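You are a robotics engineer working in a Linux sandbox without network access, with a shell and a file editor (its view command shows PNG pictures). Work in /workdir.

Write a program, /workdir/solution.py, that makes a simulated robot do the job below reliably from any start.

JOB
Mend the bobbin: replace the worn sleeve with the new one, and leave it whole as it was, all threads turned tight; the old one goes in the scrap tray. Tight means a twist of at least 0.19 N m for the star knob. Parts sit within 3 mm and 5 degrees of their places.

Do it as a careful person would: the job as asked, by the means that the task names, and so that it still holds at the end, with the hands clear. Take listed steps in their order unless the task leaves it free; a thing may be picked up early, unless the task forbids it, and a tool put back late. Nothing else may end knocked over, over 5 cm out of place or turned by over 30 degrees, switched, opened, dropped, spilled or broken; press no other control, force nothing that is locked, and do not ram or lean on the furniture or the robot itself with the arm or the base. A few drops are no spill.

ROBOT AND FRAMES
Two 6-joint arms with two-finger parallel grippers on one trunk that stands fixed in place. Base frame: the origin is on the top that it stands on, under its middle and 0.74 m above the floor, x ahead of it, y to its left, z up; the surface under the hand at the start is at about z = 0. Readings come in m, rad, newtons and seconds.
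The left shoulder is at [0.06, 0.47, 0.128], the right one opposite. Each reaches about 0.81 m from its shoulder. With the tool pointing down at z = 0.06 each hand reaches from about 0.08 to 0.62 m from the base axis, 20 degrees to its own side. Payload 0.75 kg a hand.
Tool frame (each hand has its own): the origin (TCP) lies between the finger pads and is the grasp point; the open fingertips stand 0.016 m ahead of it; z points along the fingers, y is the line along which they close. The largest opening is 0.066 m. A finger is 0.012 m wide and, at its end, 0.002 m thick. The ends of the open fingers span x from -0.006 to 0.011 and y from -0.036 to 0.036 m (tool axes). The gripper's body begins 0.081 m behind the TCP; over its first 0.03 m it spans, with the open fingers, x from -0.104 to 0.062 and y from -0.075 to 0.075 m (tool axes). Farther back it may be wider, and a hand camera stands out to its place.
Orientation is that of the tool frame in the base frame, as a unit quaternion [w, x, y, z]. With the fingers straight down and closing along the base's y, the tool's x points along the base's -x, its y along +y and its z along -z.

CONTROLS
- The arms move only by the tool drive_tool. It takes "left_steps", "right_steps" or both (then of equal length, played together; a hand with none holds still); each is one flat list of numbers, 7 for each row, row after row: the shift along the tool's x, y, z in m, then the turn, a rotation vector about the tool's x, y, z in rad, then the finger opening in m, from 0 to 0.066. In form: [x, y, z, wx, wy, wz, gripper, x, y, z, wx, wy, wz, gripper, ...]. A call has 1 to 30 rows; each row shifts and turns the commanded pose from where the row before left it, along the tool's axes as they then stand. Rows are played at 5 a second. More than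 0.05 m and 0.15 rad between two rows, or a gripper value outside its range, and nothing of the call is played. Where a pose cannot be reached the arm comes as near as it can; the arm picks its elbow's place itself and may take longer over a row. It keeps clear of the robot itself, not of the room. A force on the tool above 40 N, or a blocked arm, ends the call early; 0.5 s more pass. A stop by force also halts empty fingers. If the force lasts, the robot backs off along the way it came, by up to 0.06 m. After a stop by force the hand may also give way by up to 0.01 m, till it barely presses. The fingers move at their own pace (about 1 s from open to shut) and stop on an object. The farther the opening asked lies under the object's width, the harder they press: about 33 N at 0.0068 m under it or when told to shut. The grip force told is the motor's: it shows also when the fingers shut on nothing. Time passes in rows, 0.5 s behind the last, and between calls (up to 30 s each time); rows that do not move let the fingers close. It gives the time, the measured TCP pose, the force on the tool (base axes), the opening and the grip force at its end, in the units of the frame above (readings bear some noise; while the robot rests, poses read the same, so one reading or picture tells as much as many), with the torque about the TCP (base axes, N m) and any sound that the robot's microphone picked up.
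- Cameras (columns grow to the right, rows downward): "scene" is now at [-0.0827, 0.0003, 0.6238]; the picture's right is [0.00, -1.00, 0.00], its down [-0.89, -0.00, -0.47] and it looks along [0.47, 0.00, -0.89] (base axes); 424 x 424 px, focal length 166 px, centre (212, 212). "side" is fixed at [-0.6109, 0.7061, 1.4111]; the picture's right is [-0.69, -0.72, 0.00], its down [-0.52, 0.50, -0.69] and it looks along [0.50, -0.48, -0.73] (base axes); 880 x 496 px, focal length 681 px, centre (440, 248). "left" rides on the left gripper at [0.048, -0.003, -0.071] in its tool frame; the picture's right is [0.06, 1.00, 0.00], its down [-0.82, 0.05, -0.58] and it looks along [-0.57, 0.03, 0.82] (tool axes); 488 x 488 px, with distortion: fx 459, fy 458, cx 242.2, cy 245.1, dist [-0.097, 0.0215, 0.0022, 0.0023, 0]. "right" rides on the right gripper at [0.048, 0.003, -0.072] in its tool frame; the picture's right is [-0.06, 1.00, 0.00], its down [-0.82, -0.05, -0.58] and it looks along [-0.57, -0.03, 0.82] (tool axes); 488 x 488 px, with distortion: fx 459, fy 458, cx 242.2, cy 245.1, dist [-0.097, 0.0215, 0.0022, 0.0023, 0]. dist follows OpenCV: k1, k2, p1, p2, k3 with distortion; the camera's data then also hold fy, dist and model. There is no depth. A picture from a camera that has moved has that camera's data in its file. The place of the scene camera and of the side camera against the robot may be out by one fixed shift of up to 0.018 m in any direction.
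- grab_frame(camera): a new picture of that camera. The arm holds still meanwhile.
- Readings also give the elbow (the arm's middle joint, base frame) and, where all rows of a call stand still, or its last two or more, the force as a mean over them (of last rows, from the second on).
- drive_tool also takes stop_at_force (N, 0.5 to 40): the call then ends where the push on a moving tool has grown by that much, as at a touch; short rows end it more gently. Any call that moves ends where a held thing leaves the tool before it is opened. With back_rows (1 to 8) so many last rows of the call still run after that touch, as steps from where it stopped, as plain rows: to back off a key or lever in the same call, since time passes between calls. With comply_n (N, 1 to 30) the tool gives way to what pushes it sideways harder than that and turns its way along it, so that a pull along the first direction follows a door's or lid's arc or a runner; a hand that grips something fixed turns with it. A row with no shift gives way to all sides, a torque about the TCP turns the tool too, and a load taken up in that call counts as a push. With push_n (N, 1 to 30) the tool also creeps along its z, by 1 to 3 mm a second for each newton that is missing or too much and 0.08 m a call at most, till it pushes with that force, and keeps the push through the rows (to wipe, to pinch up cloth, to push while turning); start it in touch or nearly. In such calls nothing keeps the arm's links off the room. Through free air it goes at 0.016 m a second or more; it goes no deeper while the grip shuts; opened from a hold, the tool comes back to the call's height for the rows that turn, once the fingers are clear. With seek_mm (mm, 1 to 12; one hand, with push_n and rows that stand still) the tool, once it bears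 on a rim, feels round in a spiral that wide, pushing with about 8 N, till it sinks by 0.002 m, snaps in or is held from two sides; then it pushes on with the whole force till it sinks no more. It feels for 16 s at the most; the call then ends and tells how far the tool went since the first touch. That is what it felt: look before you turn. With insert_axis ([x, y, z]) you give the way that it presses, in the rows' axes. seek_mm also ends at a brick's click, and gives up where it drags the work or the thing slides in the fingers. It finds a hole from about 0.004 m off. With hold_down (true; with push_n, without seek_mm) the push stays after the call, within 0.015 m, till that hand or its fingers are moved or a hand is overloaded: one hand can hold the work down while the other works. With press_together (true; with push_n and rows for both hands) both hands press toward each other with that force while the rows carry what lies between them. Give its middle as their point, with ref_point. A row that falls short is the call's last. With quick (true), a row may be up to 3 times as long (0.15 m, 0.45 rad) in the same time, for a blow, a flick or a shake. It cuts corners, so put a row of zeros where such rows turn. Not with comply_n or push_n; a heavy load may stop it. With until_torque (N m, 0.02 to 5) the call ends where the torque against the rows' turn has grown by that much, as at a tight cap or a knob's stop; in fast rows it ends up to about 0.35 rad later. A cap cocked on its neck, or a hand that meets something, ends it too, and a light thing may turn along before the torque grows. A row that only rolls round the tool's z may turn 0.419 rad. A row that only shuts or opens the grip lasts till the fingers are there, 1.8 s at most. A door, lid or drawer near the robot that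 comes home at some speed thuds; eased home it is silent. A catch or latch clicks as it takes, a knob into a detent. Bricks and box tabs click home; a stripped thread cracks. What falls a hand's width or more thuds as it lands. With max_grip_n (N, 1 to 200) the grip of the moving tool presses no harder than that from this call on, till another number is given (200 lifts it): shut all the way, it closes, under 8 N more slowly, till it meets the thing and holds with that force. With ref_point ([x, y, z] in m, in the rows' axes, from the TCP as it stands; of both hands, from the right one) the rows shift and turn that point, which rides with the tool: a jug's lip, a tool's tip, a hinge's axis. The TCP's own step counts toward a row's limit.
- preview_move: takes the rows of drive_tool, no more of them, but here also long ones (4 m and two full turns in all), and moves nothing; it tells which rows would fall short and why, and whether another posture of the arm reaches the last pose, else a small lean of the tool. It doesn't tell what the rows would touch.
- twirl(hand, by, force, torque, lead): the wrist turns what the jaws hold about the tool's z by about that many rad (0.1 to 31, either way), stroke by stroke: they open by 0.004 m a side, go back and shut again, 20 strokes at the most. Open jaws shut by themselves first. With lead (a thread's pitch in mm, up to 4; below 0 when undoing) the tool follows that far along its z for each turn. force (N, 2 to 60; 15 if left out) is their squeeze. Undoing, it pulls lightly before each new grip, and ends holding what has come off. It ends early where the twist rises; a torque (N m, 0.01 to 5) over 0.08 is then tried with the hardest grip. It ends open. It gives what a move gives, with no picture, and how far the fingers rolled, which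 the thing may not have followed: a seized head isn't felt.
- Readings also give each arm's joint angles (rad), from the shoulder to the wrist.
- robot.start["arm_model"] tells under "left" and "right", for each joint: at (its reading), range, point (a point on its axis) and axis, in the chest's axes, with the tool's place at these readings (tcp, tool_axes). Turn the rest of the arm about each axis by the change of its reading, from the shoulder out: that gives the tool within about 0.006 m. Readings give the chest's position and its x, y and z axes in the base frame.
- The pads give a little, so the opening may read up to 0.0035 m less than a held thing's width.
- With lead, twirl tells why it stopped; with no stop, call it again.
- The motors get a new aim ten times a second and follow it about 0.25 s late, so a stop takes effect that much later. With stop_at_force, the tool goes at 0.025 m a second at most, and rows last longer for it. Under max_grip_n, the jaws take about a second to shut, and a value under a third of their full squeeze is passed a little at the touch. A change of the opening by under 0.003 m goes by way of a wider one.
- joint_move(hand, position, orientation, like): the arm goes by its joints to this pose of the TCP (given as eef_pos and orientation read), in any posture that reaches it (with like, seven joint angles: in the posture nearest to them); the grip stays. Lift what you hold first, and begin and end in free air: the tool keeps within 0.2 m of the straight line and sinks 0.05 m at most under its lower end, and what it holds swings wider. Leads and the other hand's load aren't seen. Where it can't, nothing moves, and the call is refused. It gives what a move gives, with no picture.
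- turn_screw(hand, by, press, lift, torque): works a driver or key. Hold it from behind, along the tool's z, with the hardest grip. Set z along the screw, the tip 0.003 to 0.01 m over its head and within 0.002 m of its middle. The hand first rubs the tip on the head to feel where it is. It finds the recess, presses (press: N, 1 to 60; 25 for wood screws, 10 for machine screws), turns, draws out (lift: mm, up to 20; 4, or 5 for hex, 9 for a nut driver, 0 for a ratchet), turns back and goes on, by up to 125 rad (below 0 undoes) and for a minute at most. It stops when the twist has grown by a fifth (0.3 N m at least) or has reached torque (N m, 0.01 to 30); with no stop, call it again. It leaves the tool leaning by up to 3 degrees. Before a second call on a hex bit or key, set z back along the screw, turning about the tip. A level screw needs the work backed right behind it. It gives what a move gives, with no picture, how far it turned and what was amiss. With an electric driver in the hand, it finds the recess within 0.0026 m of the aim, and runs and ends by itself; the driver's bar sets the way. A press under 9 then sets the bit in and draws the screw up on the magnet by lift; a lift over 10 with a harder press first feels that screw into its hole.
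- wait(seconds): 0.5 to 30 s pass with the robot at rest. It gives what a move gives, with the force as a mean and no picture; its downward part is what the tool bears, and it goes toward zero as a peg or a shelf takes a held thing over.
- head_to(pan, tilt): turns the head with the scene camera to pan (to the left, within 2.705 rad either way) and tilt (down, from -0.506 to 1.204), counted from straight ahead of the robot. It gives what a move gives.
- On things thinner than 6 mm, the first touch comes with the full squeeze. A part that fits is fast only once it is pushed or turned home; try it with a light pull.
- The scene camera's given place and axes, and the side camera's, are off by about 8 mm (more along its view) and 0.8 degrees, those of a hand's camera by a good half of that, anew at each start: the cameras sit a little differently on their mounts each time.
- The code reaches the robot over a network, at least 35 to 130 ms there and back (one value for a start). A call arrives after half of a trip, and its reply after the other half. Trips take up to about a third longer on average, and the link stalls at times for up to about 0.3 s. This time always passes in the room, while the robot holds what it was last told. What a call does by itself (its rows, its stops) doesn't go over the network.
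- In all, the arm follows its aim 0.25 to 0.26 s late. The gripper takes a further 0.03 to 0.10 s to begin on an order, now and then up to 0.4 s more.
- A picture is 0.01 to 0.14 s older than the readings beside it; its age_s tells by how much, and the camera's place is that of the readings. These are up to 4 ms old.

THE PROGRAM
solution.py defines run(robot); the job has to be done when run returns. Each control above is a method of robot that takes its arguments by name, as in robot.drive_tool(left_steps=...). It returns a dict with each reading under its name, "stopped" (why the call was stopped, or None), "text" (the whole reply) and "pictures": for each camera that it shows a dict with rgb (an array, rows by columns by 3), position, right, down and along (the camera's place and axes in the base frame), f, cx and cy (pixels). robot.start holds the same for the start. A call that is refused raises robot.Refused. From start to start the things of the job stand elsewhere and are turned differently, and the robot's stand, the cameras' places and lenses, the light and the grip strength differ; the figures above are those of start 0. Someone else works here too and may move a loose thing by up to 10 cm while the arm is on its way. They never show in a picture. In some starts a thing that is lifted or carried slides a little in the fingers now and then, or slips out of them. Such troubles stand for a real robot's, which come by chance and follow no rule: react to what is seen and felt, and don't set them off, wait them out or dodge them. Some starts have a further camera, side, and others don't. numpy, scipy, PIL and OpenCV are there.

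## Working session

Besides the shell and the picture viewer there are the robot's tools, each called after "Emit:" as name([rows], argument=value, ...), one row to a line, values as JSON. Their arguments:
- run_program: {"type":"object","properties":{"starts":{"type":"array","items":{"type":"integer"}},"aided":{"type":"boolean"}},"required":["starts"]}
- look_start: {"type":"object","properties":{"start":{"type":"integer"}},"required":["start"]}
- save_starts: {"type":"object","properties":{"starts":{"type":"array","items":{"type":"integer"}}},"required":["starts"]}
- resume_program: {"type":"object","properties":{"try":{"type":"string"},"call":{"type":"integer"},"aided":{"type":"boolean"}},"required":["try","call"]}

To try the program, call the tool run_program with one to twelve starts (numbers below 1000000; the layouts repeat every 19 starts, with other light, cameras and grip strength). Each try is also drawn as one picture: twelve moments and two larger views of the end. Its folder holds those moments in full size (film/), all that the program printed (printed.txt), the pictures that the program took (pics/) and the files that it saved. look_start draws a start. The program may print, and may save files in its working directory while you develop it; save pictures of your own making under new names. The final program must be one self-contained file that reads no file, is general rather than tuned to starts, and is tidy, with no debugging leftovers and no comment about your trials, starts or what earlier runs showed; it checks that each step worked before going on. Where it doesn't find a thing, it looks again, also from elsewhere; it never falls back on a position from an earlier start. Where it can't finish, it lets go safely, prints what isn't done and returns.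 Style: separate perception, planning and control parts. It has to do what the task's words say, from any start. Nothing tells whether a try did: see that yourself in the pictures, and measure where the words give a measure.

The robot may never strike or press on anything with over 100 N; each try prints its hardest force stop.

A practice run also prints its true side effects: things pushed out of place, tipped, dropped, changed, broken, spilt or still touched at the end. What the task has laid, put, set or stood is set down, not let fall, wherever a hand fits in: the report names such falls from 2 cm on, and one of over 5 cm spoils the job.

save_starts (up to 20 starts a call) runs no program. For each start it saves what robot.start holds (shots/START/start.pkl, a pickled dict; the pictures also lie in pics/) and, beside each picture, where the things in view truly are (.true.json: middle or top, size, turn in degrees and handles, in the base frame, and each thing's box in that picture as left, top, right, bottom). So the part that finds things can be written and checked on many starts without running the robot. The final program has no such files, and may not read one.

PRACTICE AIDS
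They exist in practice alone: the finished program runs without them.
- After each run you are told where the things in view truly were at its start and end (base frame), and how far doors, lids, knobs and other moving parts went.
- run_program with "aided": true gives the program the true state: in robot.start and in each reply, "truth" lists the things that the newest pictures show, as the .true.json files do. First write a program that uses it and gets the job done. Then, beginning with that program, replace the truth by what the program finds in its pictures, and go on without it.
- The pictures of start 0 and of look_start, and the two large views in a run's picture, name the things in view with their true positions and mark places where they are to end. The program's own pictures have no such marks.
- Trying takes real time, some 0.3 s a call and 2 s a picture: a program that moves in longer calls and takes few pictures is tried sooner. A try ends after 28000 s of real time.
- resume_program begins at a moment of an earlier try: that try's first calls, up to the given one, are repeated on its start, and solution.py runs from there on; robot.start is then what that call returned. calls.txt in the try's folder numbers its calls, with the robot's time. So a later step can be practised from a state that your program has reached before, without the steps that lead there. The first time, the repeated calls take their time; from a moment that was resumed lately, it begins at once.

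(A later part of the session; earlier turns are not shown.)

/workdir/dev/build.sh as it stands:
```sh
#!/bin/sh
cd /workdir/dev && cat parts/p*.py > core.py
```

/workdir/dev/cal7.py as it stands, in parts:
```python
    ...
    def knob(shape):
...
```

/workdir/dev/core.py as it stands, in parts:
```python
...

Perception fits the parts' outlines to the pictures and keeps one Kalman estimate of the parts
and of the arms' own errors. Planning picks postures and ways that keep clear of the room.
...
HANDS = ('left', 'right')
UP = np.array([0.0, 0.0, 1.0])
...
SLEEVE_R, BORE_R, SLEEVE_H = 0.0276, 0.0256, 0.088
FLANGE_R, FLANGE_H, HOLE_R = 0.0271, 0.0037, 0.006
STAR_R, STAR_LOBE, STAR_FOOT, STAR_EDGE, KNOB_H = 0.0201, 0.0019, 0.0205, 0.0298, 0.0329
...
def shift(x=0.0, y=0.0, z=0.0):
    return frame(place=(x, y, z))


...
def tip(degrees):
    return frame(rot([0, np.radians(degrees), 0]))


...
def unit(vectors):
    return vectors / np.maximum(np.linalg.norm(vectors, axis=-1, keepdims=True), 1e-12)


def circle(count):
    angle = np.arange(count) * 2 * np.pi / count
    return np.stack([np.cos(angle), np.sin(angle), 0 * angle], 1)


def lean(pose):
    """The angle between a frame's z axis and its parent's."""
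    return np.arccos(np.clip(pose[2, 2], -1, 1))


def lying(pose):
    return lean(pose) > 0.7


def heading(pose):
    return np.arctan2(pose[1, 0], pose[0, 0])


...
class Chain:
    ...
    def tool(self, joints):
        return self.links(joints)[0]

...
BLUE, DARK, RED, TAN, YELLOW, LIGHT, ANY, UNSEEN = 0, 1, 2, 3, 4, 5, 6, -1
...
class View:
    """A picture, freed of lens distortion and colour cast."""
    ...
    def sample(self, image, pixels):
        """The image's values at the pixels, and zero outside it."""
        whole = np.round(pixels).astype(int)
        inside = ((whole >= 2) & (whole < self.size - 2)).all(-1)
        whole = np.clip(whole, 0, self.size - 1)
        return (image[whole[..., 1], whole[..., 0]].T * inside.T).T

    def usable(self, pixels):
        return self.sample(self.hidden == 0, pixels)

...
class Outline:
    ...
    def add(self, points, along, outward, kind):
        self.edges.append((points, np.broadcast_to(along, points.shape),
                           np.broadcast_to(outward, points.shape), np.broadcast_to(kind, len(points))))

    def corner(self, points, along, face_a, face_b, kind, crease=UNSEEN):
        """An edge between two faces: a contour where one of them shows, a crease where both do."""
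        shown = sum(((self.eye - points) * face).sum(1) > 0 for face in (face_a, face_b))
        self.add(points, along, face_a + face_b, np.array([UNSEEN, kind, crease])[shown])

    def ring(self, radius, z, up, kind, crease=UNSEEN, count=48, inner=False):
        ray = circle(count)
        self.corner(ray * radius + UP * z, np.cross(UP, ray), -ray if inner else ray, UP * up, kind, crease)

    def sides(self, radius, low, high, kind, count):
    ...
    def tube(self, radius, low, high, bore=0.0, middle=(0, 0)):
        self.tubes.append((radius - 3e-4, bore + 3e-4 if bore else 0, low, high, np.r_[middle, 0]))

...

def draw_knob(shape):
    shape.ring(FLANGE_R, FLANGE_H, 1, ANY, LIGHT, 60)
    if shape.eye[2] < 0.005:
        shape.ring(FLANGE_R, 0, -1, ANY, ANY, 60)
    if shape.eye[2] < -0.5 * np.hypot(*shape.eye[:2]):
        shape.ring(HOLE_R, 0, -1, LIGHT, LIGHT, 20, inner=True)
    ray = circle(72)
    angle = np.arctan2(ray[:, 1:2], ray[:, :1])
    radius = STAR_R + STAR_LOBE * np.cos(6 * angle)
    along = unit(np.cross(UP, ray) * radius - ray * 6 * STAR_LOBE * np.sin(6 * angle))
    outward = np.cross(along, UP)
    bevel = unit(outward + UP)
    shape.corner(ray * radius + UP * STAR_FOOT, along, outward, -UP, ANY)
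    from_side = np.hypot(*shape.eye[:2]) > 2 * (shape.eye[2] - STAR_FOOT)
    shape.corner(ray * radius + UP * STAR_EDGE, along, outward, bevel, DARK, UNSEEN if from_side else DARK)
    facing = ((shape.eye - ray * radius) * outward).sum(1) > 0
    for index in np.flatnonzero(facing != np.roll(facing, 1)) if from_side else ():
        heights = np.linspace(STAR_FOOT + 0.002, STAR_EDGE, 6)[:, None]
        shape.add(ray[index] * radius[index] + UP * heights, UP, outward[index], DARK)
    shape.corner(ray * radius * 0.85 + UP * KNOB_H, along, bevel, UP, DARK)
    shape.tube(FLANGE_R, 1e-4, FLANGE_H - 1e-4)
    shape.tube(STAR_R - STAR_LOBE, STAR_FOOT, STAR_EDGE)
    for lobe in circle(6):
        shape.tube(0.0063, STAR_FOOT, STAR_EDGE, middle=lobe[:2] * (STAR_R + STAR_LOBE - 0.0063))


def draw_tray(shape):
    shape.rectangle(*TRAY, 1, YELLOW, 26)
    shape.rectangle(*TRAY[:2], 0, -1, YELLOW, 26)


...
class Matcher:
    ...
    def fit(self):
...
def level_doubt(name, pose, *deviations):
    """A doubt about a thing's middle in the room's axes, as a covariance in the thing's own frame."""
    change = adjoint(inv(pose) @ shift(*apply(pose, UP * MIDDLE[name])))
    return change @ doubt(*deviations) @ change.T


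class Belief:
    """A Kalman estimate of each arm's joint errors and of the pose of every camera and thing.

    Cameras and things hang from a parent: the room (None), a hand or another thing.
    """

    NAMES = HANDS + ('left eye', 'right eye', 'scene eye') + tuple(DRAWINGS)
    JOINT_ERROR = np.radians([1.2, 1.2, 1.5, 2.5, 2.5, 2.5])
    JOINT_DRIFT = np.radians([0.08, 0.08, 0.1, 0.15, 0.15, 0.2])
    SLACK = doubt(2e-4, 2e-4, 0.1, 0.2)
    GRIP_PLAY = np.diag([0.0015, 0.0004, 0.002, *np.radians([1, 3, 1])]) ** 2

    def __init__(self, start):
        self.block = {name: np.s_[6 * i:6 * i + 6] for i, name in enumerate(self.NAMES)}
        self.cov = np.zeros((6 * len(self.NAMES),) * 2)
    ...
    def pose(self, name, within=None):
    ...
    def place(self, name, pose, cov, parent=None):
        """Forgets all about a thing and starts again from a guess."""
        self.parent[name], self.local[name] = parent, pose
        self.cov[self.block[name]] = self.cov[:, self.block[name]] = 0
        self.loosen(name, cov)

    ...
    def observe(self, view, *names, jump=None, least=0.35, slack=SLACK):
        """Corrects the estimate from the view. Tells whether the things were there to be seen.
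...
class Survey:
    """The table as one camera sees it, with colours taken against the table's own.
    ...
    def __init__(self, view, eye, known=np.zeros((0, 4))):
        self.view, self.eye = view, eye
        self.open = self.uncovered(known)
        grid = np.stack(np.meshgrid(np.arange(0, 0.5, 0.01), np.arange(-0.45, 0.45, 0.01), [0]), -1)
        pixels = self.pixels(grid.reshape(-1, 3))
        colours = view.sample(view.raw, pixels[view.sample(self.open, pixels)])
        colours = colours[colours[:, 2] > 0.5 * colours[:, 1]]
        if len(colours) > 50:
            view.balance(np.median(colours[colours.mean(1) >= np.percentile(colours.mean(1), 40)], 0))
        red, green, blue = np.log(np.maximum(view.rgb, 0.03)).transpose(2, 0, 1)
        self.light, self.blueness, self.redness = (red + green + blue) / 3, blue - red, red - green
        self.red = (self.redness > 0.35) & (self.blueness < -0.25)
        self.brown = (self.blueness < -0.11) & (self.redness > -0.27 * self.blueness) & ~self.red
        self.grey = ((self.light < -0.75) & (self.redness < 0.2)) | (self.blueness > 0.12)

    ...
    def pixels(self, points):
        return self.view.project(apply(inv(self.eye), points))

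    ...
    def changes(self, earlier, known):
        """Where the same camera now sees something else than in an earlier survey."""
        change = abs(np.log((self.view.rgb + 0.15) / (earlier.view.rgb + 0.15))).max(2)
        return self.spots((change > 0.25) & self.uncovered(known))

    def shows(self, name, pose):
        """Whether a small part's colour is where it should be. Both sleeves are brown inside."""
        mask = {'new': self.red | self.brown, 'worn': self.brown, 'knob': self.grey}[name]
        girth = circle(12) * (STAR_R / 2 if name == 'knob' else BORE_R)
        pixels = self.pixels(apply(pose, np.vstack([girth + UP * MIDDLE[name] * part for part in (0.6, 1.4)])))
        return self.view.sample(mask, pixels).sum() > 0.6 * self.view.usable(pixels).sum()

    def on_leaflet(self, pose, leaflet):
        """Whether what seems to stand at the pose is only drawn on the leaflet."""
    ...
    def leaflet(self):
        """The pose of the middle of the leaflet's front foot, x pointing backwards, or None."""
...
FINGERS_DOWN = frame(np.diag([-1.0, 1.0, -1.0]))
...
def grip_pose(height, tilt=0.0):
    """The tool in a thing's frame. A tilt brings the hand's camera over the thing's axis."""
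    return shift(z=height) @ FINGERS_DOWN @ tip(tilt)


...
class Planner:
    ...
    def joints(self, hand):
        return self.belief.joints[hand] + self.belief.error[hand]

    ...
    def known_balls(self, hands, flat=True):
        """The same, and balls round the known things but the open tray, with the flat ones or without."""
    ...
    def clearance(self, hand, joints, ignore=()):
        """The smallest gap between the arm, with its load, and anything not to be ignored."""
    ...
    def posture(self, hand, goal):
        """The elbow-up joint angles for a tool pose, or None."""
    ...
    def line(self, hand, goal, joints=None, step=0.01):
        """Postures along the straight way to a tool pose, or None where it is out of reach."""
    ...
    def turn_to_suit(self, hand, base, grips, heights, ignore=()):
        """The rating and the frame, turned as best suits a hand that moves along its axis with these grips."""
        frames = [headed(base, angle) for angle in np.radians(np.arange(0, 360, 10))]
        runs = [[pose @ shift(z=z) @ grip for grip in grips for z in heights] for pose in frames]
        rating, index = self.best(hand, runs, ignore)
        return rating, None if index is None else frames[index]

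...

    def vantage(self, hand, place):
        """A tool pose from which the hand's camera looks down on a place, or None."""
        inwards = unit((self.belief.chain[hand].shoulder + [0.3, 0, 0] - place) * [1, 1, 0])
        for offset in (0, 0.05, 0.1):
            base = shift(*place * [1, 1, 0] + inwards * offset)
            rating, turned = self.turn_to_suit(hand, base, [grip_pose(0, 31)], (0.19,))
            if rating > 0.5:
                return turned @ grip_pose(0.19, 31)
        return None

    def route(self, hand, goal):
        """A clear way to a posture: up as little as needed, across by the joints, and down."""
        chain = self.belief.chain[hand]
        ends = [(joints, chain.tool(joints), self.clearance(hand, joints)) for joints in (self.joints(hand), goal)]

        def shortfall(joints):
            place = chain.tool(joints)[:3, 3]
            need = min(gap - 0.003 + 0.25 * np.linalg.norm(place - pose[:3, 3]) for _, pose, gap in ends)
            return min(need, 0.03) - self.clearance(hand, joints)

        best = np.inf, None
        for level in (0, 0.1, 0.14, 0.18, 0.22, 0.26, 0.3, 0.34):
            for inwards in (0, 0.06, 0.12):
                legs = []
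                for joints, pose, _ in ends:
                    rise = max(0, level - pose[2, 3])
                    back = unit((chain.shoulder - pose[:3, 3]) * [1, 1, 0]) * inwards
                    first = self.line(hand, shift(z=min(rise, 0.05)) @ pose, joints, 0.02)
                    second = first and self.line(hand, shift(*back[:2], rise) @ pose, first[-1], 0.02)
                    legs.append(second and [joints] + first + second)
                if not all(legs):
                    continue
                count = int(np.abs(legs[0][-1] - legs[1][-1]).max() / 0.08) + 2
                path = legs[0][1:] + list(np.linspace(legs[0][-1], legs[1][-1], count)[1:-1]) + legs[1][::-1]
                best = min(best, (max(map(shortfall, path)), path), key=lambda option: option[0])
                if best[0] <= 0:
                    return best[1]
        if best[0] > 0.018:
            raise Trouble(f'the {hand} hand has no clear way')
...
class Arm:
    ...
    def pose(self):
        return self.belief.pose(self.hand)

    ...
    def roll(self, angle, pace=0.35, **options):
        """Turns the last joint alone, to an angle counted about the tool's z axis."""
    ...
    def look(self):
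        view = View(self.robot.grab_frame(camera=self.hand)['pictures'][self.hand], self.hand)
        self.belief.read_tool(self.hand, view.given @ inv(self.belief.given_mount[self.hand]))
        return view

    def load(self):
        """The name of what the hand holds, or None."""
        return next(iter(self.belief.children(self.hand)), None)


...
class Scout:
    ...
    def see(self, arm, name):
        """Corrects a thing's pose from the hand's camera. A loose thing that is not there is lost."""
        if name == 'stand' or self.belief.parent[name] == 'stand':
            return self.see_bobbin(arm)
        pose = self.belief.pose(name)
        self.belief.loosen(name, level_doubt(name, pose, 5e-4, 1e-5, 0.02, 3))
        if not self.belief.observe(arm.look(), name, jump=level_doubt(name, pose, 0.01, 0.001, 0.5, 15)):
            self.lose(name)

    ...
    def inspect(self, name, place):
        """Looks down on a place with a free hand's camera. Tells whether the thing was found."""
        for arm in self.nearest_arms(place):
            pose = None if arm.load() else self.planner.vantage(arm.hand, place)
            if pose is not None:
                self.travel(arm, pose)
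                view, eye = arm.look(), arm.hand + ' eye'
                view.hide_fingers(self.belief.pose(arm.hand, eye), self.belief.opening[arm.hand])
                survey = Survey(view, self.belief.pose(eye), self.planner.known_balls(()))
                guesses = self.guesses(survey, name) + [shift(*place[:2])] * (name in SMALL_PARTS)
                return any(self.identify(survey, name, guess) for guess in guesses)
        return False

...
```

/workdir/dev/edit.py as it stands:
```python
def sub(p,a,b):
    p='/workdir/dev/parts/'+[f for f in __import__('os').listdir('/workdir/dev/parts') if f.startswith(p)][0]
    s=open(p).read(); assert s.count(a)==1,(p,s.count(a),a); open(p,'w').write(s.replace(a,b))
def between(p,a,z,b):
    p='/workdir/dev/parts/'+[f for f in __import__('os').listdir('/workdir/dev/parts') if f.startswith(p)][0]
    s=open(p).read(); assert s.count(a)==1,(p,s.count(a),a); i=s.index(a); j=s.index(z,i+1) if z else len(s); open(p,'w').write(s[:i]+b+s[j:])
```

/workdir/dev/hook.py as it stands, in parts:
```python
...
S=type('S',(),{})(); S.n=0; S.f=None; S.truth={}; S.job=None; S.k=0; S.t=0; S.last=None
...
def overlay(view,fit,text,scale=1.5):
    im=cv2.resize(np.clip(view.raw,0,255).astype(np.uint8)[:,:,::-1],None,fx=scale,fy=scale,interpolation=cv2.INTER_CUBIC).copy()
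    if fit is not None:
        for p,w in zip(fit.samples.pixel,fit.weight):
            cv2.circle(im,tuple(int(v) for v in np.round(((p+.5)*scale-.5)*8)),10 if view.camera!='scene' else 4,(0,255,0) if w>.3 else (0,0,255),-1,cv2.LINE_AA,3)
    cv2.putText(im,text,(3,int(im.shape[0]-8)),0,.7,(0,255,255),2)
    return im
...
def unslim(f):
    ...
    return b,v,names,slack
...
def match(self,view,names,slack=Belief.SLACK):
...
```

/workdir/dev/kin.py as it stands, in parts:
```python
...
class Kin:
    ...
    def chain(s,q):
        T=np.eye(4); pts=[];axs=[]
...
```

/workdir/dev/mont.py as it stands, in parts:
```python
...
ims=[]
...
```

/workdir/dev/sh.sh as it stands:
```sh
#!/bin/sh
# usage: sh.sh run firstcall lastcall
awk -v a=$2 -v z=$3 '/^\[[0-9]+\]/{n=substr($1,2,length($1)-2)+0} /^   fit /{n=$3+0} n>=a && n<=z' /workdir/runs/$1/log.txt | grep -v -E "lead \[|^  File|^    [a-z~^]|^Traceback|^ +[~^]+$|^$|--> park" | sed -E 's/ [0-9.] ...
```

View /workdir/pics/m.png

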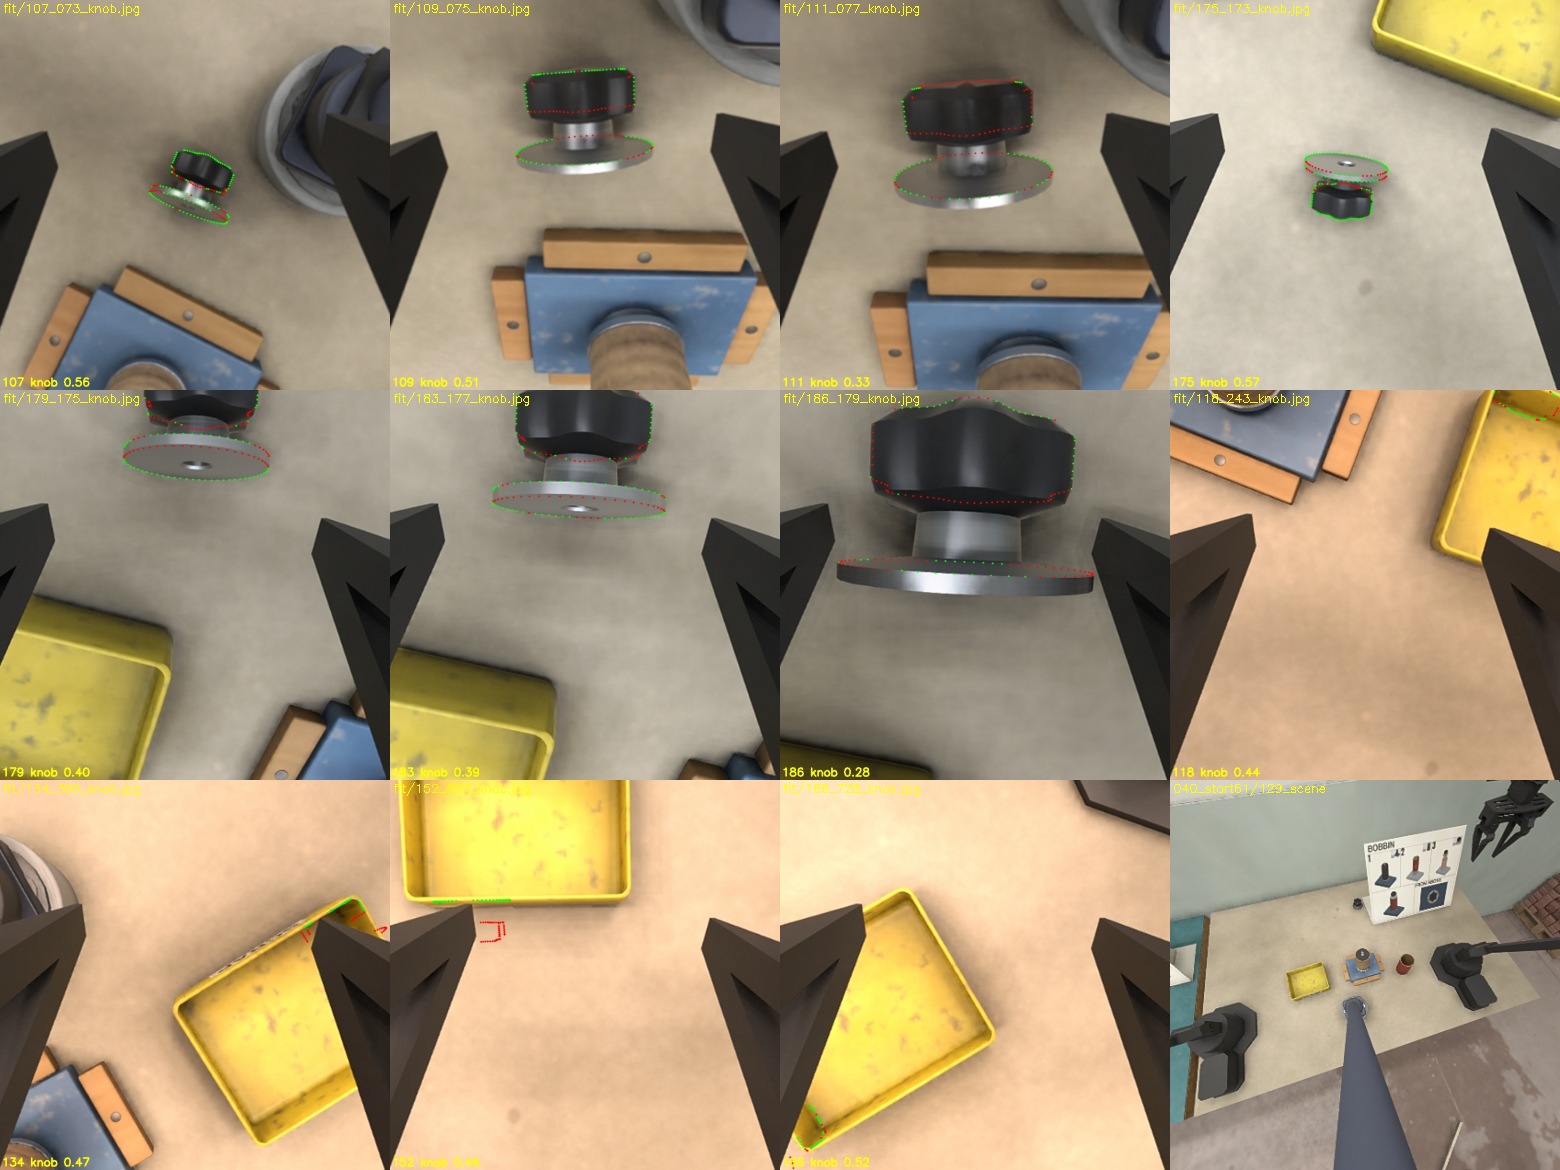

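```bash
cd /workdir; export OMP_NUM_THREADS=1 OPENBLAS_NUM_THREADS=1; python3 - <<'E'
import sys; sys.path.insert(0,'dev')
from edit import *
sub('p0','FLANGE_R, FLANGE_H, HOLE_R = 0.0271, 0.0037, 0.006','FLANGE_R, FLANGE_H, HOLE_R, NECK_R, NECK_TOP = 0.0271, 0.0037, 0.006, 0.0115, 0.0175')
between('p1','def draw_knob(shape):','def draw_tray','''def draw_knob(shape):
    from_side = np.hypot(*shape.eye[:2]) > 2 * (shape.eye[2] - STAR_FOOT)
    ray = circle(72)
    angle = np.arctan2(ray[:, 1:2], ray[:, :1])
    radius = STAR_R + STAR_LOBE * np.cos(6 * angle)
    along = unit(np.cross(UP, ray) * radius - ray * 6 * STAR_LOBE * np.sin(6 * angle))
    outward = np.cross(along, UP)
    bevel, under = unit(outward + UP), unit(outward - UP) if from_side else -UP
    shape.ring(FLANGE_R, FLANGE_H, 1, ANY, ANY if from_side else LIGHT, 60)
    shape.corner(ray * radius + UP * STAR_FOOT, along, outward, under, ANY)
    shape.corner(ray * radius + UP * STAR_EDGE, along, outward, bevel, DARK, UNSEEN if from_side else DARK)
    shape.corner(ray * radius * 0.85 + UP * KNOB_H, along, bevel, UP, DARK)
    if from_side:
        shape.ring(FLANGE_R, 0, -1, ANY, ANY, 60)
        shape.sides(NECK_R, FLANGE_H, NECK_TOP, ANY, 6)
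        shape.tube(NECK_R, FLANGE_H, STAR_FOOT)
        shape.corner(ray * radius * 0.85 + UP * NECK_TOP, along, under, -UP, DARK)
        facing = ((shape.eye - ray * radius) * outward).sum(1) > 0
        for index in np.flatnonzero(facing != np.roll(facing, 1)):
            heights = np.linspace(STAR_FOOT + 0.002, STAR_EDGE, 6)[:, None]
            shape.add(ray[index] * radius[index] + UP * heights, UP, outward[index], DARK)
    if shape.eye[2] < -0.5 * np.hypot(*shape.eye[:2]):
        shape.ring(HOLE_R, 0, -1, LIGHT, LIGHT, 20, inner=True)
    shape.tube(FLANGE_R, 1e-4, FLANGE_H - 1e-4)
    shape.tube(STAR_R - STAR_LOBE, STAR_FOOT, STAR_EDGE)
    for lobe in circle(6):
        shape.tube(0.0063, STAR_FOOT, STAR_EDGE, middle=lobe[:2] * (STAR_R + STAR_LOBE - 0.0063))


''')
sub('p3','self.grey = ((self.light < -0.75) & (self.redness < 0.2)) | (self.blueness > 0.12)','self.grey = ((self.light < -0.75) & (self.redness < 0.2) & (self.blueness > -0.3)) | (self.blueness > 0.12)')
sub('p3','''        return self.view.sample(mask, pixels).sum() > 0.6 * self.view.usable(pixels).sum()
''','''        usable = self.view.usable(pixels)
        return self.view.sample(mask, pixels[usable]).sum() > 0.6 * max(usable.sum(), 0.7 * len(pixels))
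''')
E
dev/build.sh; cd dev; cat > t_k2.py <<'E'
from t_id import *
ims=[]
for run,call in (('040_start53',107),('040_start53',109),('040_start53',111),('040_start60',175),('040_start60',179),('040_start60',183),('040_start60',186),('038_start50',0)):
    fs=sorted(glob.glob(f'/workdir/runs/{run}/fit/{call:03d}_*knob.pkl' if call else f'/workdir/runs/{run}/fit/*knob.pkl'))
    b,v,names,slack=unslim(fs[-1] if call else fs[5]); fit=b.match(v,names,slack)
    builtins.print(run,call,round(fit.support,2),len(fit.weight),(fit.twists[:3]*1e3).round(1))
    p=f'/workdir/pics/k_{len(ims)}.jpg'; cv2.imwrite(p,overlay(v,fit,f'{call} {fit.support:.2f}',2)); ims.append(p)
E
python3 t_k2.py; cd ..; python3 dev/mont.py pics/m.png 4 1 pics/k_?.jpg; cd dev; cat > t_59.py <<'E'
from hook import *
S.f=open('/dev/null','w')
job,_,_=pickle.load(open('/workdir/runs/040_start59/ck_07_find_the_star_knob.pkl','rb'))
pl=job.planner; b=job.belief; hand='right'; ch=b.chain[hand]
goal=pl.posture(hand,shift(*ch.shoulder+[0.2,0,0.2])@FINGERS_DOWN); j=pl.joints(hand)
builtins.print(pl.leaflet.round(3),j.round(2),goal.round(2),pl.clearance(hand,j),pl.clearance(hand,goal))
for level in (0,.26,.3,.34):
  for inw in (0,.06,.12,.2):
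    P=ch.tool(j); rise=max(0,level-P[2,3]); back=unit((ch.shoulder-P[:3,3])*[1,1,0])*inw
    L=pl.line(hand,shift(*back[:2],rise)@P,j,0.02)
    builtins.print(level,inw,None if not L else ([round(pl.clearance(hand,q)*1e3) for q in L[::2]],[round(pl.clearance(hand,q)*1e3) for q in np.linspace(L[-1],goal,10)]))
E
python3 t_59.py
```

```text
040_start53 107 0.6 158 [0.4 0.  0.1]
040_start53 109 0.5 173 [-1.8 -1.7 -1.3]
040_start53 111 0.39 172 [-0.4 -0.3 -0.1]
040_start60 175 0.65 158 [ 0.2 -0.   0.1]
040_start60 179 0.48 120 [-2.7 -2.6  1. ]
040_start60 183 0.43 134 [-0.8  0.3 -0.5]
040_start60 186 0.39 145 [-1.4 -0.1 -0.7]
038_start50 0 0.44 146 [-1.   0.4 -0.3]
[[ 0.994 -0.114  0.     0.323]
 [ 0.114  0.994  0.    -0.421]
 [ 0.     0.     1.     0.   ]
 [ 0.     0.     0.     1.   ]] [0.8  0.76 0.48 0.13 1.91 0.14] [ 0.   -0.46  1.68 -0.    1.93 -0.  ] 0.029298656304125766 0.078
0 0 ([29], [29, 4, -29, -4, 16, 37, 72, 78, 78, 78])
0 0.06 ([19, 12], [12, -25, -8, 10, 33, 57, 78, 78, 78, 78])
0 0.12 ([19, 12, 2], [6, 12, 22, 36, 54, 75, 78, 78, 78, 78])
0 0.2 ([20, 10, 2, 11, 1, 17], [17, 17, 33, 49, 64, 78, 78, 78, 78, 78])
0.26 0 None
0.26 0.06 ([31, 33, 29], [29, 3, 13, 29, 48, 72, 78, 78, 78, 78])
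0.26 0.12 ([26, 21, 14, 31], [31, 34, 42, 55, 70, 78, 78, 78, 78, 78])
0.26 0.2 ([24, 19, 9, 27, 45, 55], [55, 66, 76, 78, 78, 78, 78, 78, 78, 78])
0.3 0 None
0.3 0.06 ([35, 42, 43], [47, 24, 38, 49, 57, 78, 78, 78, 78, 78])
0.3 0.12 ([30, 28, 24, 36], [48, 55, 61, 71, 78, 78, 78, 78, 78, 78])
0.3 0.2 ([27, 22, 14, 30, 58, 78], [78, 78, 78, 78, 78, 78, 78, 78, 78, 78])
0.34 0 None
0.34 0.06 None
0.34 0.12 ([33, 35, 35, 41, 60], [72, 71, 76, 78, 78, 78, 78, 78, 78, 78])
0.34 0.2 ([29, 26, 18, 32, 60, 78, 78], [78, 78, 78, 78, 78, 78, 78, 78, 78, 78])
```

View /workdir/pics/m.png

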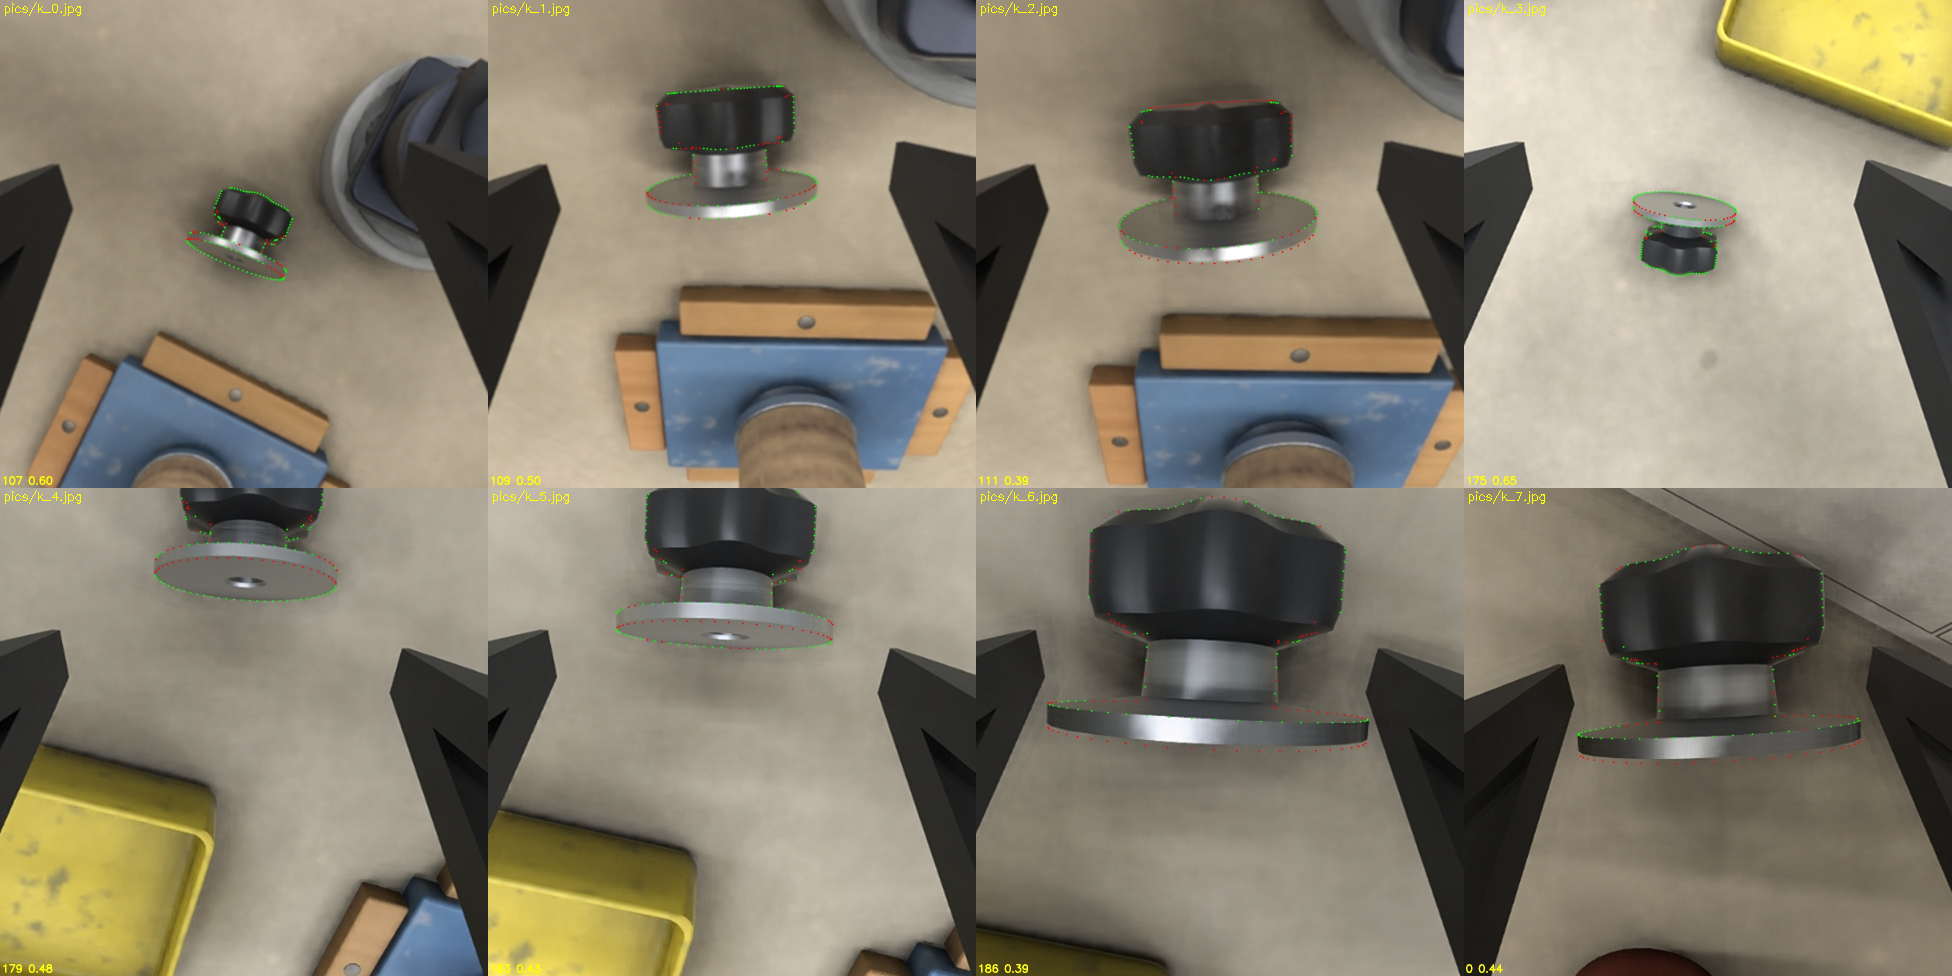

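```bash
cd /workdir; export OMP_NUM_THREADS=1 OPENBLAS_NUM_THREADS=1; python3 - <<'E'
import sys; sys.path.insert(0,'dev')
from edit import *
sub('p1','shape.ring(FLANGE_R, 0, -1, ANY, ANY, 60)','shape.ring(FLANGE_R, FLANGE_FOOT, -1, ANY, ANY, 60)')
sub('p1','shape.ring(HOLE_R, 0, -1, LIGHT, LIGHT, 20, inner=True)','shape.ring(HOLE_R, FLANGE_FOOT, -1, LIGHT, LIGHT, 20, inner=True)')
sub('p1','shape.tube(FLANGE_R, 1e-4, FLANGE_H - 1e-4)','shape.tube(FLANGE_R, FLANGE_FOOT + 1e-4, FLANGE_H - 1e-4)')
sub('p0','FLANGE_R, FLANGE_H, HOLE_R, NECK_R, NECK_TOP = 0.0271, 0.0037, 0.006, 0.0115, 0.0175','FLANGE_R, FLANGE_FOOT, FLANGE_H, HOLE_R, NECK_R, NECK_TOP = 0.0271, 0.0006, 0.0037, 0.006, 0.0115, 0.0175')
sub('p4','''                    first = self.line(hand, shift(z=min(rise, 0.05)) @ pose, joints, 0.02)
                    second = first and self.line(hand, shift(*back[:2], rise) @ pose, first[-1], 0.02)
                    legs.append(second and [joints] + first + second)
''','''                    first = [joints] + (self.line(hand, shift(z=min(rise, 0.05)) @ pose, joints, 0.02) or [])
                    second = self.line(hand, shift(*back[:2], rise) @ pose, first[-1], 0.02)
                    legs.append(second and first + second)
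''')
sub('p6','''        if not self.belief.observe(arm.look(), name, jump=level_doubt(name, pose, 0.01, 0.001, 0.5, 15)):
''','''        jump, least = level_doubt(name, pose, 0.01, 0.001, 0.5, 15), 0.28 if lying(pose) else 0.35
        if not self.belief.observe(arm.look(), name, jump=jump, least=least):
''')
E
dev/build.sh; cd dev; python3 t_k2.py; cat >> t_59.py <<'E'
p=pl.route(hand,goal); builtins.print('route',len(p),min(pl.clearance(hand,q) for q in p))
E
python3 t_59.py | tail -1; python3 t_id.py 040_start61 118 knob 040_start61 134 knob 040_start61 152 knob 040_start61 166 knob 040_start61 179 knob 040_start61 181 knob 040_start53 107 knob 040_start60 175 knob
cat > t_g.py <<'E'
from t_id import *
import json
def guesses(run,ck,pic,name):
    job,_,truth=pickle.load(open(glob.glob(f'/workdir/runs/{run}/ck_{ck}_*')[0],'rb')); b=job.belief; pl=job.planner; sc=job.scout
    d=json.load(open(f'/workdir/runs/{run}/pics/{pic}_scene.json')) if os.path.exists(f'/workdir/runs/{run}/pics/{pic}_scene.json') else None
    P=dict(pickle.load(open(f'/workdir/runs/{run}/start_copy.pkl','rb'))['pictures']['scene']); P['rgb']=cv2.imread(f'/workdir/runs/{run}/pics/{pic}_scene.png')[:,:,::-1]
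    for h in HANDS: b.joints[h]=pl.posture(h,shift(*b.chain[h].shoulder+[0.2,0,0.2])@FINGERS_DOWN)-b.error[h]
    sv=Survey(View(P,'scene'),b.pose('scene eye'),pl.known_balls(HANDS))
    ch=sv.changes(sc.first_survey,pl.known_balls(HANDS,flat=False))
    builtins.print('changes',[(p[:2,3].round(3),sv.on_leaflet(p,pl.leaflet)) for p in ch]); builtins.print('colour',[(p[:2,3].round(3),bool(sv.on_leaflet(p,pl.leaflet))) for p in sv.guesses(name)])
    builtins.print('final',[p[:2,3].round(3) for p in sc.guesses(sv,name,ch)],'leaflet',pl.leaflet[:2,3],np.degrees(heading(pl.leaflet)))
guesses(*sys.argv[1:])
E
ls ../runs/040_start61/pics | grep scene.png | tr '\n' ' '; python3 t_g.py 040_start61 04 129 knob
```

```text
040_start53 107 0.62 158 [-1.  -0.  -0.5]
040_start53 109 0.61 173 [-3.  -1.6 -1.2]
040_start53 111 0.51 172 [-0.7 -0.3 -0. ]
040_start60 175 0.71 158 [-1.5  0.  -0.7]
040_start60 179 0.63 120 [-4.  -2.5  0.4]
040_start60 183 0.58 135 [-1.4  0.3 -0.8]
040_start60 186 0.51 145 [-1.4 -0.  -0.7]
038_start50 0 0.57 146 [-1.   0.4 -0.3]
route 31 0.03280557750020133
040_start61 118 knob False guesses 1 7.8s
040_start61 134 knob False guesses 1 7.6s
040_start61 152 knob False guesses 1 7.5s
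040_start61 166 knob False guesses 1 7.8s
040_start61 179 knob False guesses 1 7.7s
040_start61 181 knob False guesses 1 7.9s
040_start53 107 knob True guesses 2 8.0s mid [ 0.073 -0.07   0.022] lean 105 sup 0.62 n 158
040_start60 175 knob True guesses 3 8.5s mid [0.326 0.105 0.018] lean 105 sup 0.70 n 158
000_scene.png 015_scene.png 114_scene.png 129_scene.png 160_scene.png 176_scene.png 200_scene.png 214_scene.png 288_scene.png 291_scene.png changes [(array([ 0.494, -0.153]), np.False_)]
colour [(array([ 0.498, -0.154]), False)]
final [array([ 0.494, -0.153]), array([ 0.498, -0.154])] leaflet [ 0.3787 -0.4184] 0.6875493541569928
```

```bash
cd /workdir; export OMP_NUM_THREADS=1 OPENBLAS_NUM_THREADS=1; python3 - <<'E'
import sys; sys.path.insert(0,'dev')
from edit import *
between('p4','    def vantage(self, hand, place):','    def route(self','''    def vantage(self, hand, place):
        """A tool pose from which the hand's camera looks at a place, as steeply as it can, or None."""
        for slant in (0, 20, -20, 40, -40):
            stance = tip(slant) @ grip_pose(0.19, 31)
            rating, turned = self.turn_to_suit(hand, shift(*place[:2]), [stance], (0,))
            if rating > 0.5:
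                return turned @ stance
        return None

''')
sub('p6','"""Looks down on a place with a free','"""Looks at a place with a free')
E
dev/build.sh; cd dev; cat > t_v.py <<'E'
from t_id import *
job,_,truth=pickle.load(open(glob.glob(f'/workdir/runs/040_start61/ck_04_*')[0],'rb')); b=job.belief; pl=job.planner
for h in HANDS: b.joints[h]=pl.posture(h,shift(*b.chain[h].shoulder+[0.2,0,0.2])@FINGERS_DOWN)-b.error[h]
for x in (0.66,0.58,0.5,0.42,0.34,0.26,0.18,0.1,0.02):
    row=''
    for y in np.arange(0.55,-0.7,-0.1):
        c=' . '
        for h in sorted(HANDS,key=lambda h:np.linalg.norm(b.chain[h].shoulder-[x,y,0])):
            P=pl.vantage(h,np.array([x,y,0]))
            if P is not None:
                try: pl.route(h,pl.posture(h,P)); ok=' '
                except Trouble: ok='!'
                c=f'{h[0]}{round((180-np.degrees(lean(P@b.local[h+" eye"])))/10)}{ok}'; break
        row+=c+' '
    builtins.print(x,row,flush=True)
E
time python3 t_v.py
```

```text
0.66 l0  l0  l0  l2  l2  l2  r2  r4   .   .   .   .  r4  
0.58 l0  l0  l0  l0  l0  l2  r2  r2   .   .   .   .  r2  
0.5 l0  l0  l0  l0  l0  l0  r0  r2  r4  r4  r4  r4  r2  
0.42 l0  l0  l0  l0  l0  l0  r0  r0  r2  r2  r2  r2  r0  
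0.34 l0  l0  l0  l0  l0  l0  r0  r0  r0  r0  r0  r0  r0  
0.26 l0  l0  l0  l0  l0  l0  r0  r0  r0  r0  r0  r0  r0  
0.18 l0  l0  l0  l0  l0  l0  r0  r0  r0  r0  r0  r0  r0  
0.1 l2  l2  l0  l0  l0  l0  r0  r0  r0  r0  r2  r2  r0  
0.02 l2  l2  l0  l0  l0  l0  r0  r0  r0  r0  r2  r2  r0  
real	0m44.235s
user	0m42.889s
sys	0m0.087s
```

```bash
cd /workdir; sed -i '/worn_fell/d;/Job.__new__/d' dev/res.py; cp dev/res.py solution.py; for s in 53 59 60 61; do grep -m1 "STEP.*find_the_star" runs/040_start$s/log.txt; done
```

```text
STEP 04_find_the_star_knob call 100
STEP 07_find_the_star_knob call 239
STEP 04_find_the_star_knob call 102
STEP 04_find_the_star_knob call 100
```

Emit:
resume_program(try="040_start53", call=100, aided=true)

```text
start 53: the program ran to its end; ended at 1005 s after 362 calls; force stops 0; side effects: none; picture: runs/041_start53/film.png
truly, at the start (base frame, m): new sleeve middle [0.368, -0.192, 0.044], turned 102.0 degrees; star knob middle [0.215, -0.03, 0.135], turned -90.0 degrees; worn sleeve middle [0.215, -0.03, 0.074], turned -90.0 degrees; drum scrap top [0.215, 0.2, 0.004], turned -87.0 degrees; bobbin stand middle [0.215, -0.03, 0.067], turned -90.0 degrees; scrap tray middle [0.215, 0.2, 0.018], turned -87.0 degrees; leaflet middle [0.555, -0.394, 0.133], turned -89.0 degrees
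truly, at the end (base frame, m): new sleeve middle [0.215, -0.03, 0.074], turned -178.0 degrees; star knob middle [0.214, -0.03, 0.135], turned -11.0 degrees; worn sleeve middle [0.219, 0.204, 0.048], turned -121.0 degrees; drum scrap top [0.215, 0.2, 0.004], turned -87.0 degrees; leaflet middle [0.555, -0.394, 0.133], turned -89.0 degrees; scrap tray middle [0.215, 0.2, 0.018], turned -87.0 degrees
resuming (np.float64(0.00859362637739744), '/workdir/runs/040_start53/ck_04_find_the_star_knob.pkl')
[call 157 t=382.2] Could not stand the star knob up this time: the grip on the star knob failed
[call 462 t=1005.2] END The bobbin is mended.
```

Emit:
resume_program(try="040_start59", call=239, aided=true)

```text
start 59: the program ran to its end; ended at 1092 s after 226 calls; force stops 0; side effects: none; picture: runs/042_start59/film.png
truly, at the start (base frame, m): new sleeve middle [0.162, -0.132, 0.044], turned -165.0 degrees; star knob middle [0.265, -0.03, 0.135], turned -90.0 degrees; worn sleeve middle [0.265, -0.03, 0.074], turned -90.0 degrees; drum scrap top [0.265, 0.2, 0.004], turned -87.0 degrees; bobbin stand middle [0.265, -0.03, 0.067], turned -90.0 degrees; scrap tray middle [0.265, 0.2, 0.018], turned -87.0 degrees; leaflet middle [0.414, -0.406, 0.133], turned -81.0 degrees
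truly, at the end (base frame, m): new sleeve middle [0.265, -0.029, 0.074], turned -175.0 degrees; star knob middle [0.265, -0.029, 0.135], turned 9.0 degrees; worn sleeve middle [0.269, 0.205, 0.048], turned -127.0 degrees; drum scrap top [0.265, 0.2, 0.004], turned -87.0 degrees; leaflet middle [0.414, -0.406, 0.133], turned -81.0 degrees; scrap tray middle [0.265, 0.2, 0.018], turned -87.0 degrees
resuming (np.float64(0.007721097776828879), '/workdir/runs/040_start59/ck_07_find_the_star_knob.pkl')
[call 258 t=611.8] Could not put the star knob back this time: the right hand was stopped: stopped in row 25 (right hand): the held thing left the tool; the commanded pose is now the measured one
[call 465 t=1091.6] END The bobbin is mended.
```

Emit:
resume_program(try="040_start61", call=100, aided=true)

```text
start 61: the program ran to its end; ended at 730 s after 251 calls; force stops 0; side effects: none; picture: runs/043_start61/film.png
truly, at the start (base frame, m): new sleeve middle [0.11, -0.242, 0.044], turned 4.0 degrees; star knob middle [0.165, -0.08, 0.135], turned -90.0 degrees; worn sleeve middle [0.165, -0.08, 0.074], turned -90.0 degrees; drum scrap top [0.165, 0.15, 0.004], turned -87.0 degrees; leaflet middle [0.462, -0.403, 0.133], turned -90.0 degrees; bobbin stand middle [0.165, -0.08, 0.067], turned -90.0 degrees; leaflet middle [0.409, 0.83, 0.133], turned -90.0 degrees
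truly, at the end (base frame, m): new sleeve middle [0.165, -0.079, 0.074], turned -42.0 degrees; star knob middle [0.165, -0.079, 0.135], turned -32.0 degrees; worn sleeve middle [0.166, 0.156, 0.048], turned -138.0 degrees; drum scrap top [0.165, 0.15, 0.004], turned -87.0 degrees; leaflet middle [0.462, -0.403, 0.133], turned -90.0 degrees
resuming (np.float64(0.011657691241144373), '/workdir/runs/040_start61/ck_04_find_the_star_knob.pkl')
[call 351 t=729.8] END The bobbin is mended.
```

```bash
cd /workdir; for r in 041_start53 042_start59; do echo == $r; grep -E "STEP|!!!|--> take|<-- find" -B0 runs/$r/log.txt | cut -c1-120; done; dev/sh.sh 041_start53 145 158 170 | grep -E "knob:|take|op " | tail -9
```

```text
== 041_start53
STEP 01_find_the_star_knob call 100
--
<-- find = True
--
STEP 02_stand_the_star_knob_up call 107
--
--> take right knob [-0.004 -0.     0.026]
--
STEP 03_find_the_star_knob call 133
--
<-- find = True
--
STEP 04_stand_the_star_knob_up call 139
--
--> take right knob [ 0.002  0.    -0.   ]
--
!!! Could not stand the star knob up this time: the grip on the star knob failed
--
STEP 05_stand_the_star_knob_up call 162
--
--> take right knob [ 0.002 -0.    -0.   ]
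--
STEP 06_find_the_star_knob call 185
--
<-- find = True
--
STEP 07_stand_the_star_knob_up call 191
--
--> take right knob [-0.004 -0.     0.028]
--
STEP 08_find_the_star_knob call 212
--
<-- find = True
--
STEP 09_scrap_the_worn_sleeve call 218
--
--> take left worn [0.   0.   0.07]
--
STEP 10_fit_the_new_sleeve call 268
--
--> take right new [0.   0.   0.07]
--
STEP 11_put_the_star_knob_back call 323
--
--> take right knob [0.    0.    0.028]
--
STEP 12_tighten_the_star_knob call 358
--
!!! END The bobbin is mended.
== 042_start59
STEP 01_find_the_star_knob call 239
--
<-- find = True
--
STEP 02_put_the_star_knob_back call 246
--
--> take right knob [0.    0.    0.028]
--
!!! Could not put the star knob back this time: the right hand was stopped: stopped in row 25 (right hand): the held thi
--
STEP 03_find_the_star_knob call 263
--
<-- find = True
--
STEP 04_stand_the_star_knob_up call 277
--
--> take left knob [-0.004 -0.     0.028]
--
STEP 05_find_the_star_knob call 300
--
<-- find = True
--
STEP 06_put_the_star_knob_back call 306
--
--> take left knob [0.    0.    0.028]
--
STEP 07_tighten_the_star_knob call 348
--
!!! END The bobbin is mended.
[150] t=369.0 right rows 6 sum [-0.9 -5.8 4. ] roll 0.00 g 0.066 -> [0.0763, -0.1959, 0.0816] j7 2.196 F [-0.5, 0.4, 3.6] T [-0.15, -0.2, -0.02] op 0.0662 0.0 
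[151] t=370.8 right rows 6 sum [ 0.3 0.7 -0.9] roll -0.01 g 0.066 -> [0.0759, -0.1964, 0.0811] j7 2.197 F [0.2, 1.0, 2.5] T [-0.17, -0.15, -0.06] op 0.0662 0.1 
[152] t=373.2 right rows 9 sum [-1.5 0.5 34.3] roll 0.01 g 0.066 -> [0.0959, -0.1984, 0.0526] j7 2.22 F [-0.6, 0.1, 4.0] T [-0.2, -0.1, -0.15] op 0.0662 0.2 
[153] t=374.9 right rows 6 sum [-0.2 11.8 -6. ] roll -0.01 g 0.066 -> [0.0947, -0.1898, 0.0555] j7 2.217 F [1.2, -5.1, 1.3] T [-0.14, -0.15, -0.08] op 0.0662 0.2 
[154] t=376.7 right rows 6 sum [-1.4 -4.9 3.3] roll -0.00 g 0.066 -> [0.0973, -0.1922, 0.0564] j7 2.213 F [-0.9, -1.0, 2.3] T [-0.19, -0.13, -0.1] op 0.0662 0.1 
[155] t=378.7 right rows 7 sum [ 1.9 4.4 -3.4] roll 0.00 g 0.066 -> [0.0957, -0.1901, 0.0565] j7 2.213 F [2.1, -4.4, 2.0] T [-0.16, -0.18, -0.05] op 0.0662 0.2 
 knob: [ 0.0963 -0.1768 0.0169] tilt 179.95 yaw 180 | true [0.098, -0.174, 0.016] tilt 180 yaw 51.0
[157] t=382.2 right rows 3 sum [0. 0. 0.] roll 0.00 g 0.0 {'max_grip_n': 25} -> [0.0944, -0.1896, 0.0561] j7 2.22 F [1.4, -1.9, 0.4] T [-0.14, -0.03, -0.06] op 0.0003 18.
[158] t=383.4 left rows 3 sum [0. 0. 0.] roll 0.00 g 0.066 {'max_grip_n': 25} -> [0.2579, 0.471, 0.3262] j7 -0.002 F [0.6, -0.1, -0.2] T [0.01, 0.02, 0.0] op 0.0657 0.1 
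```

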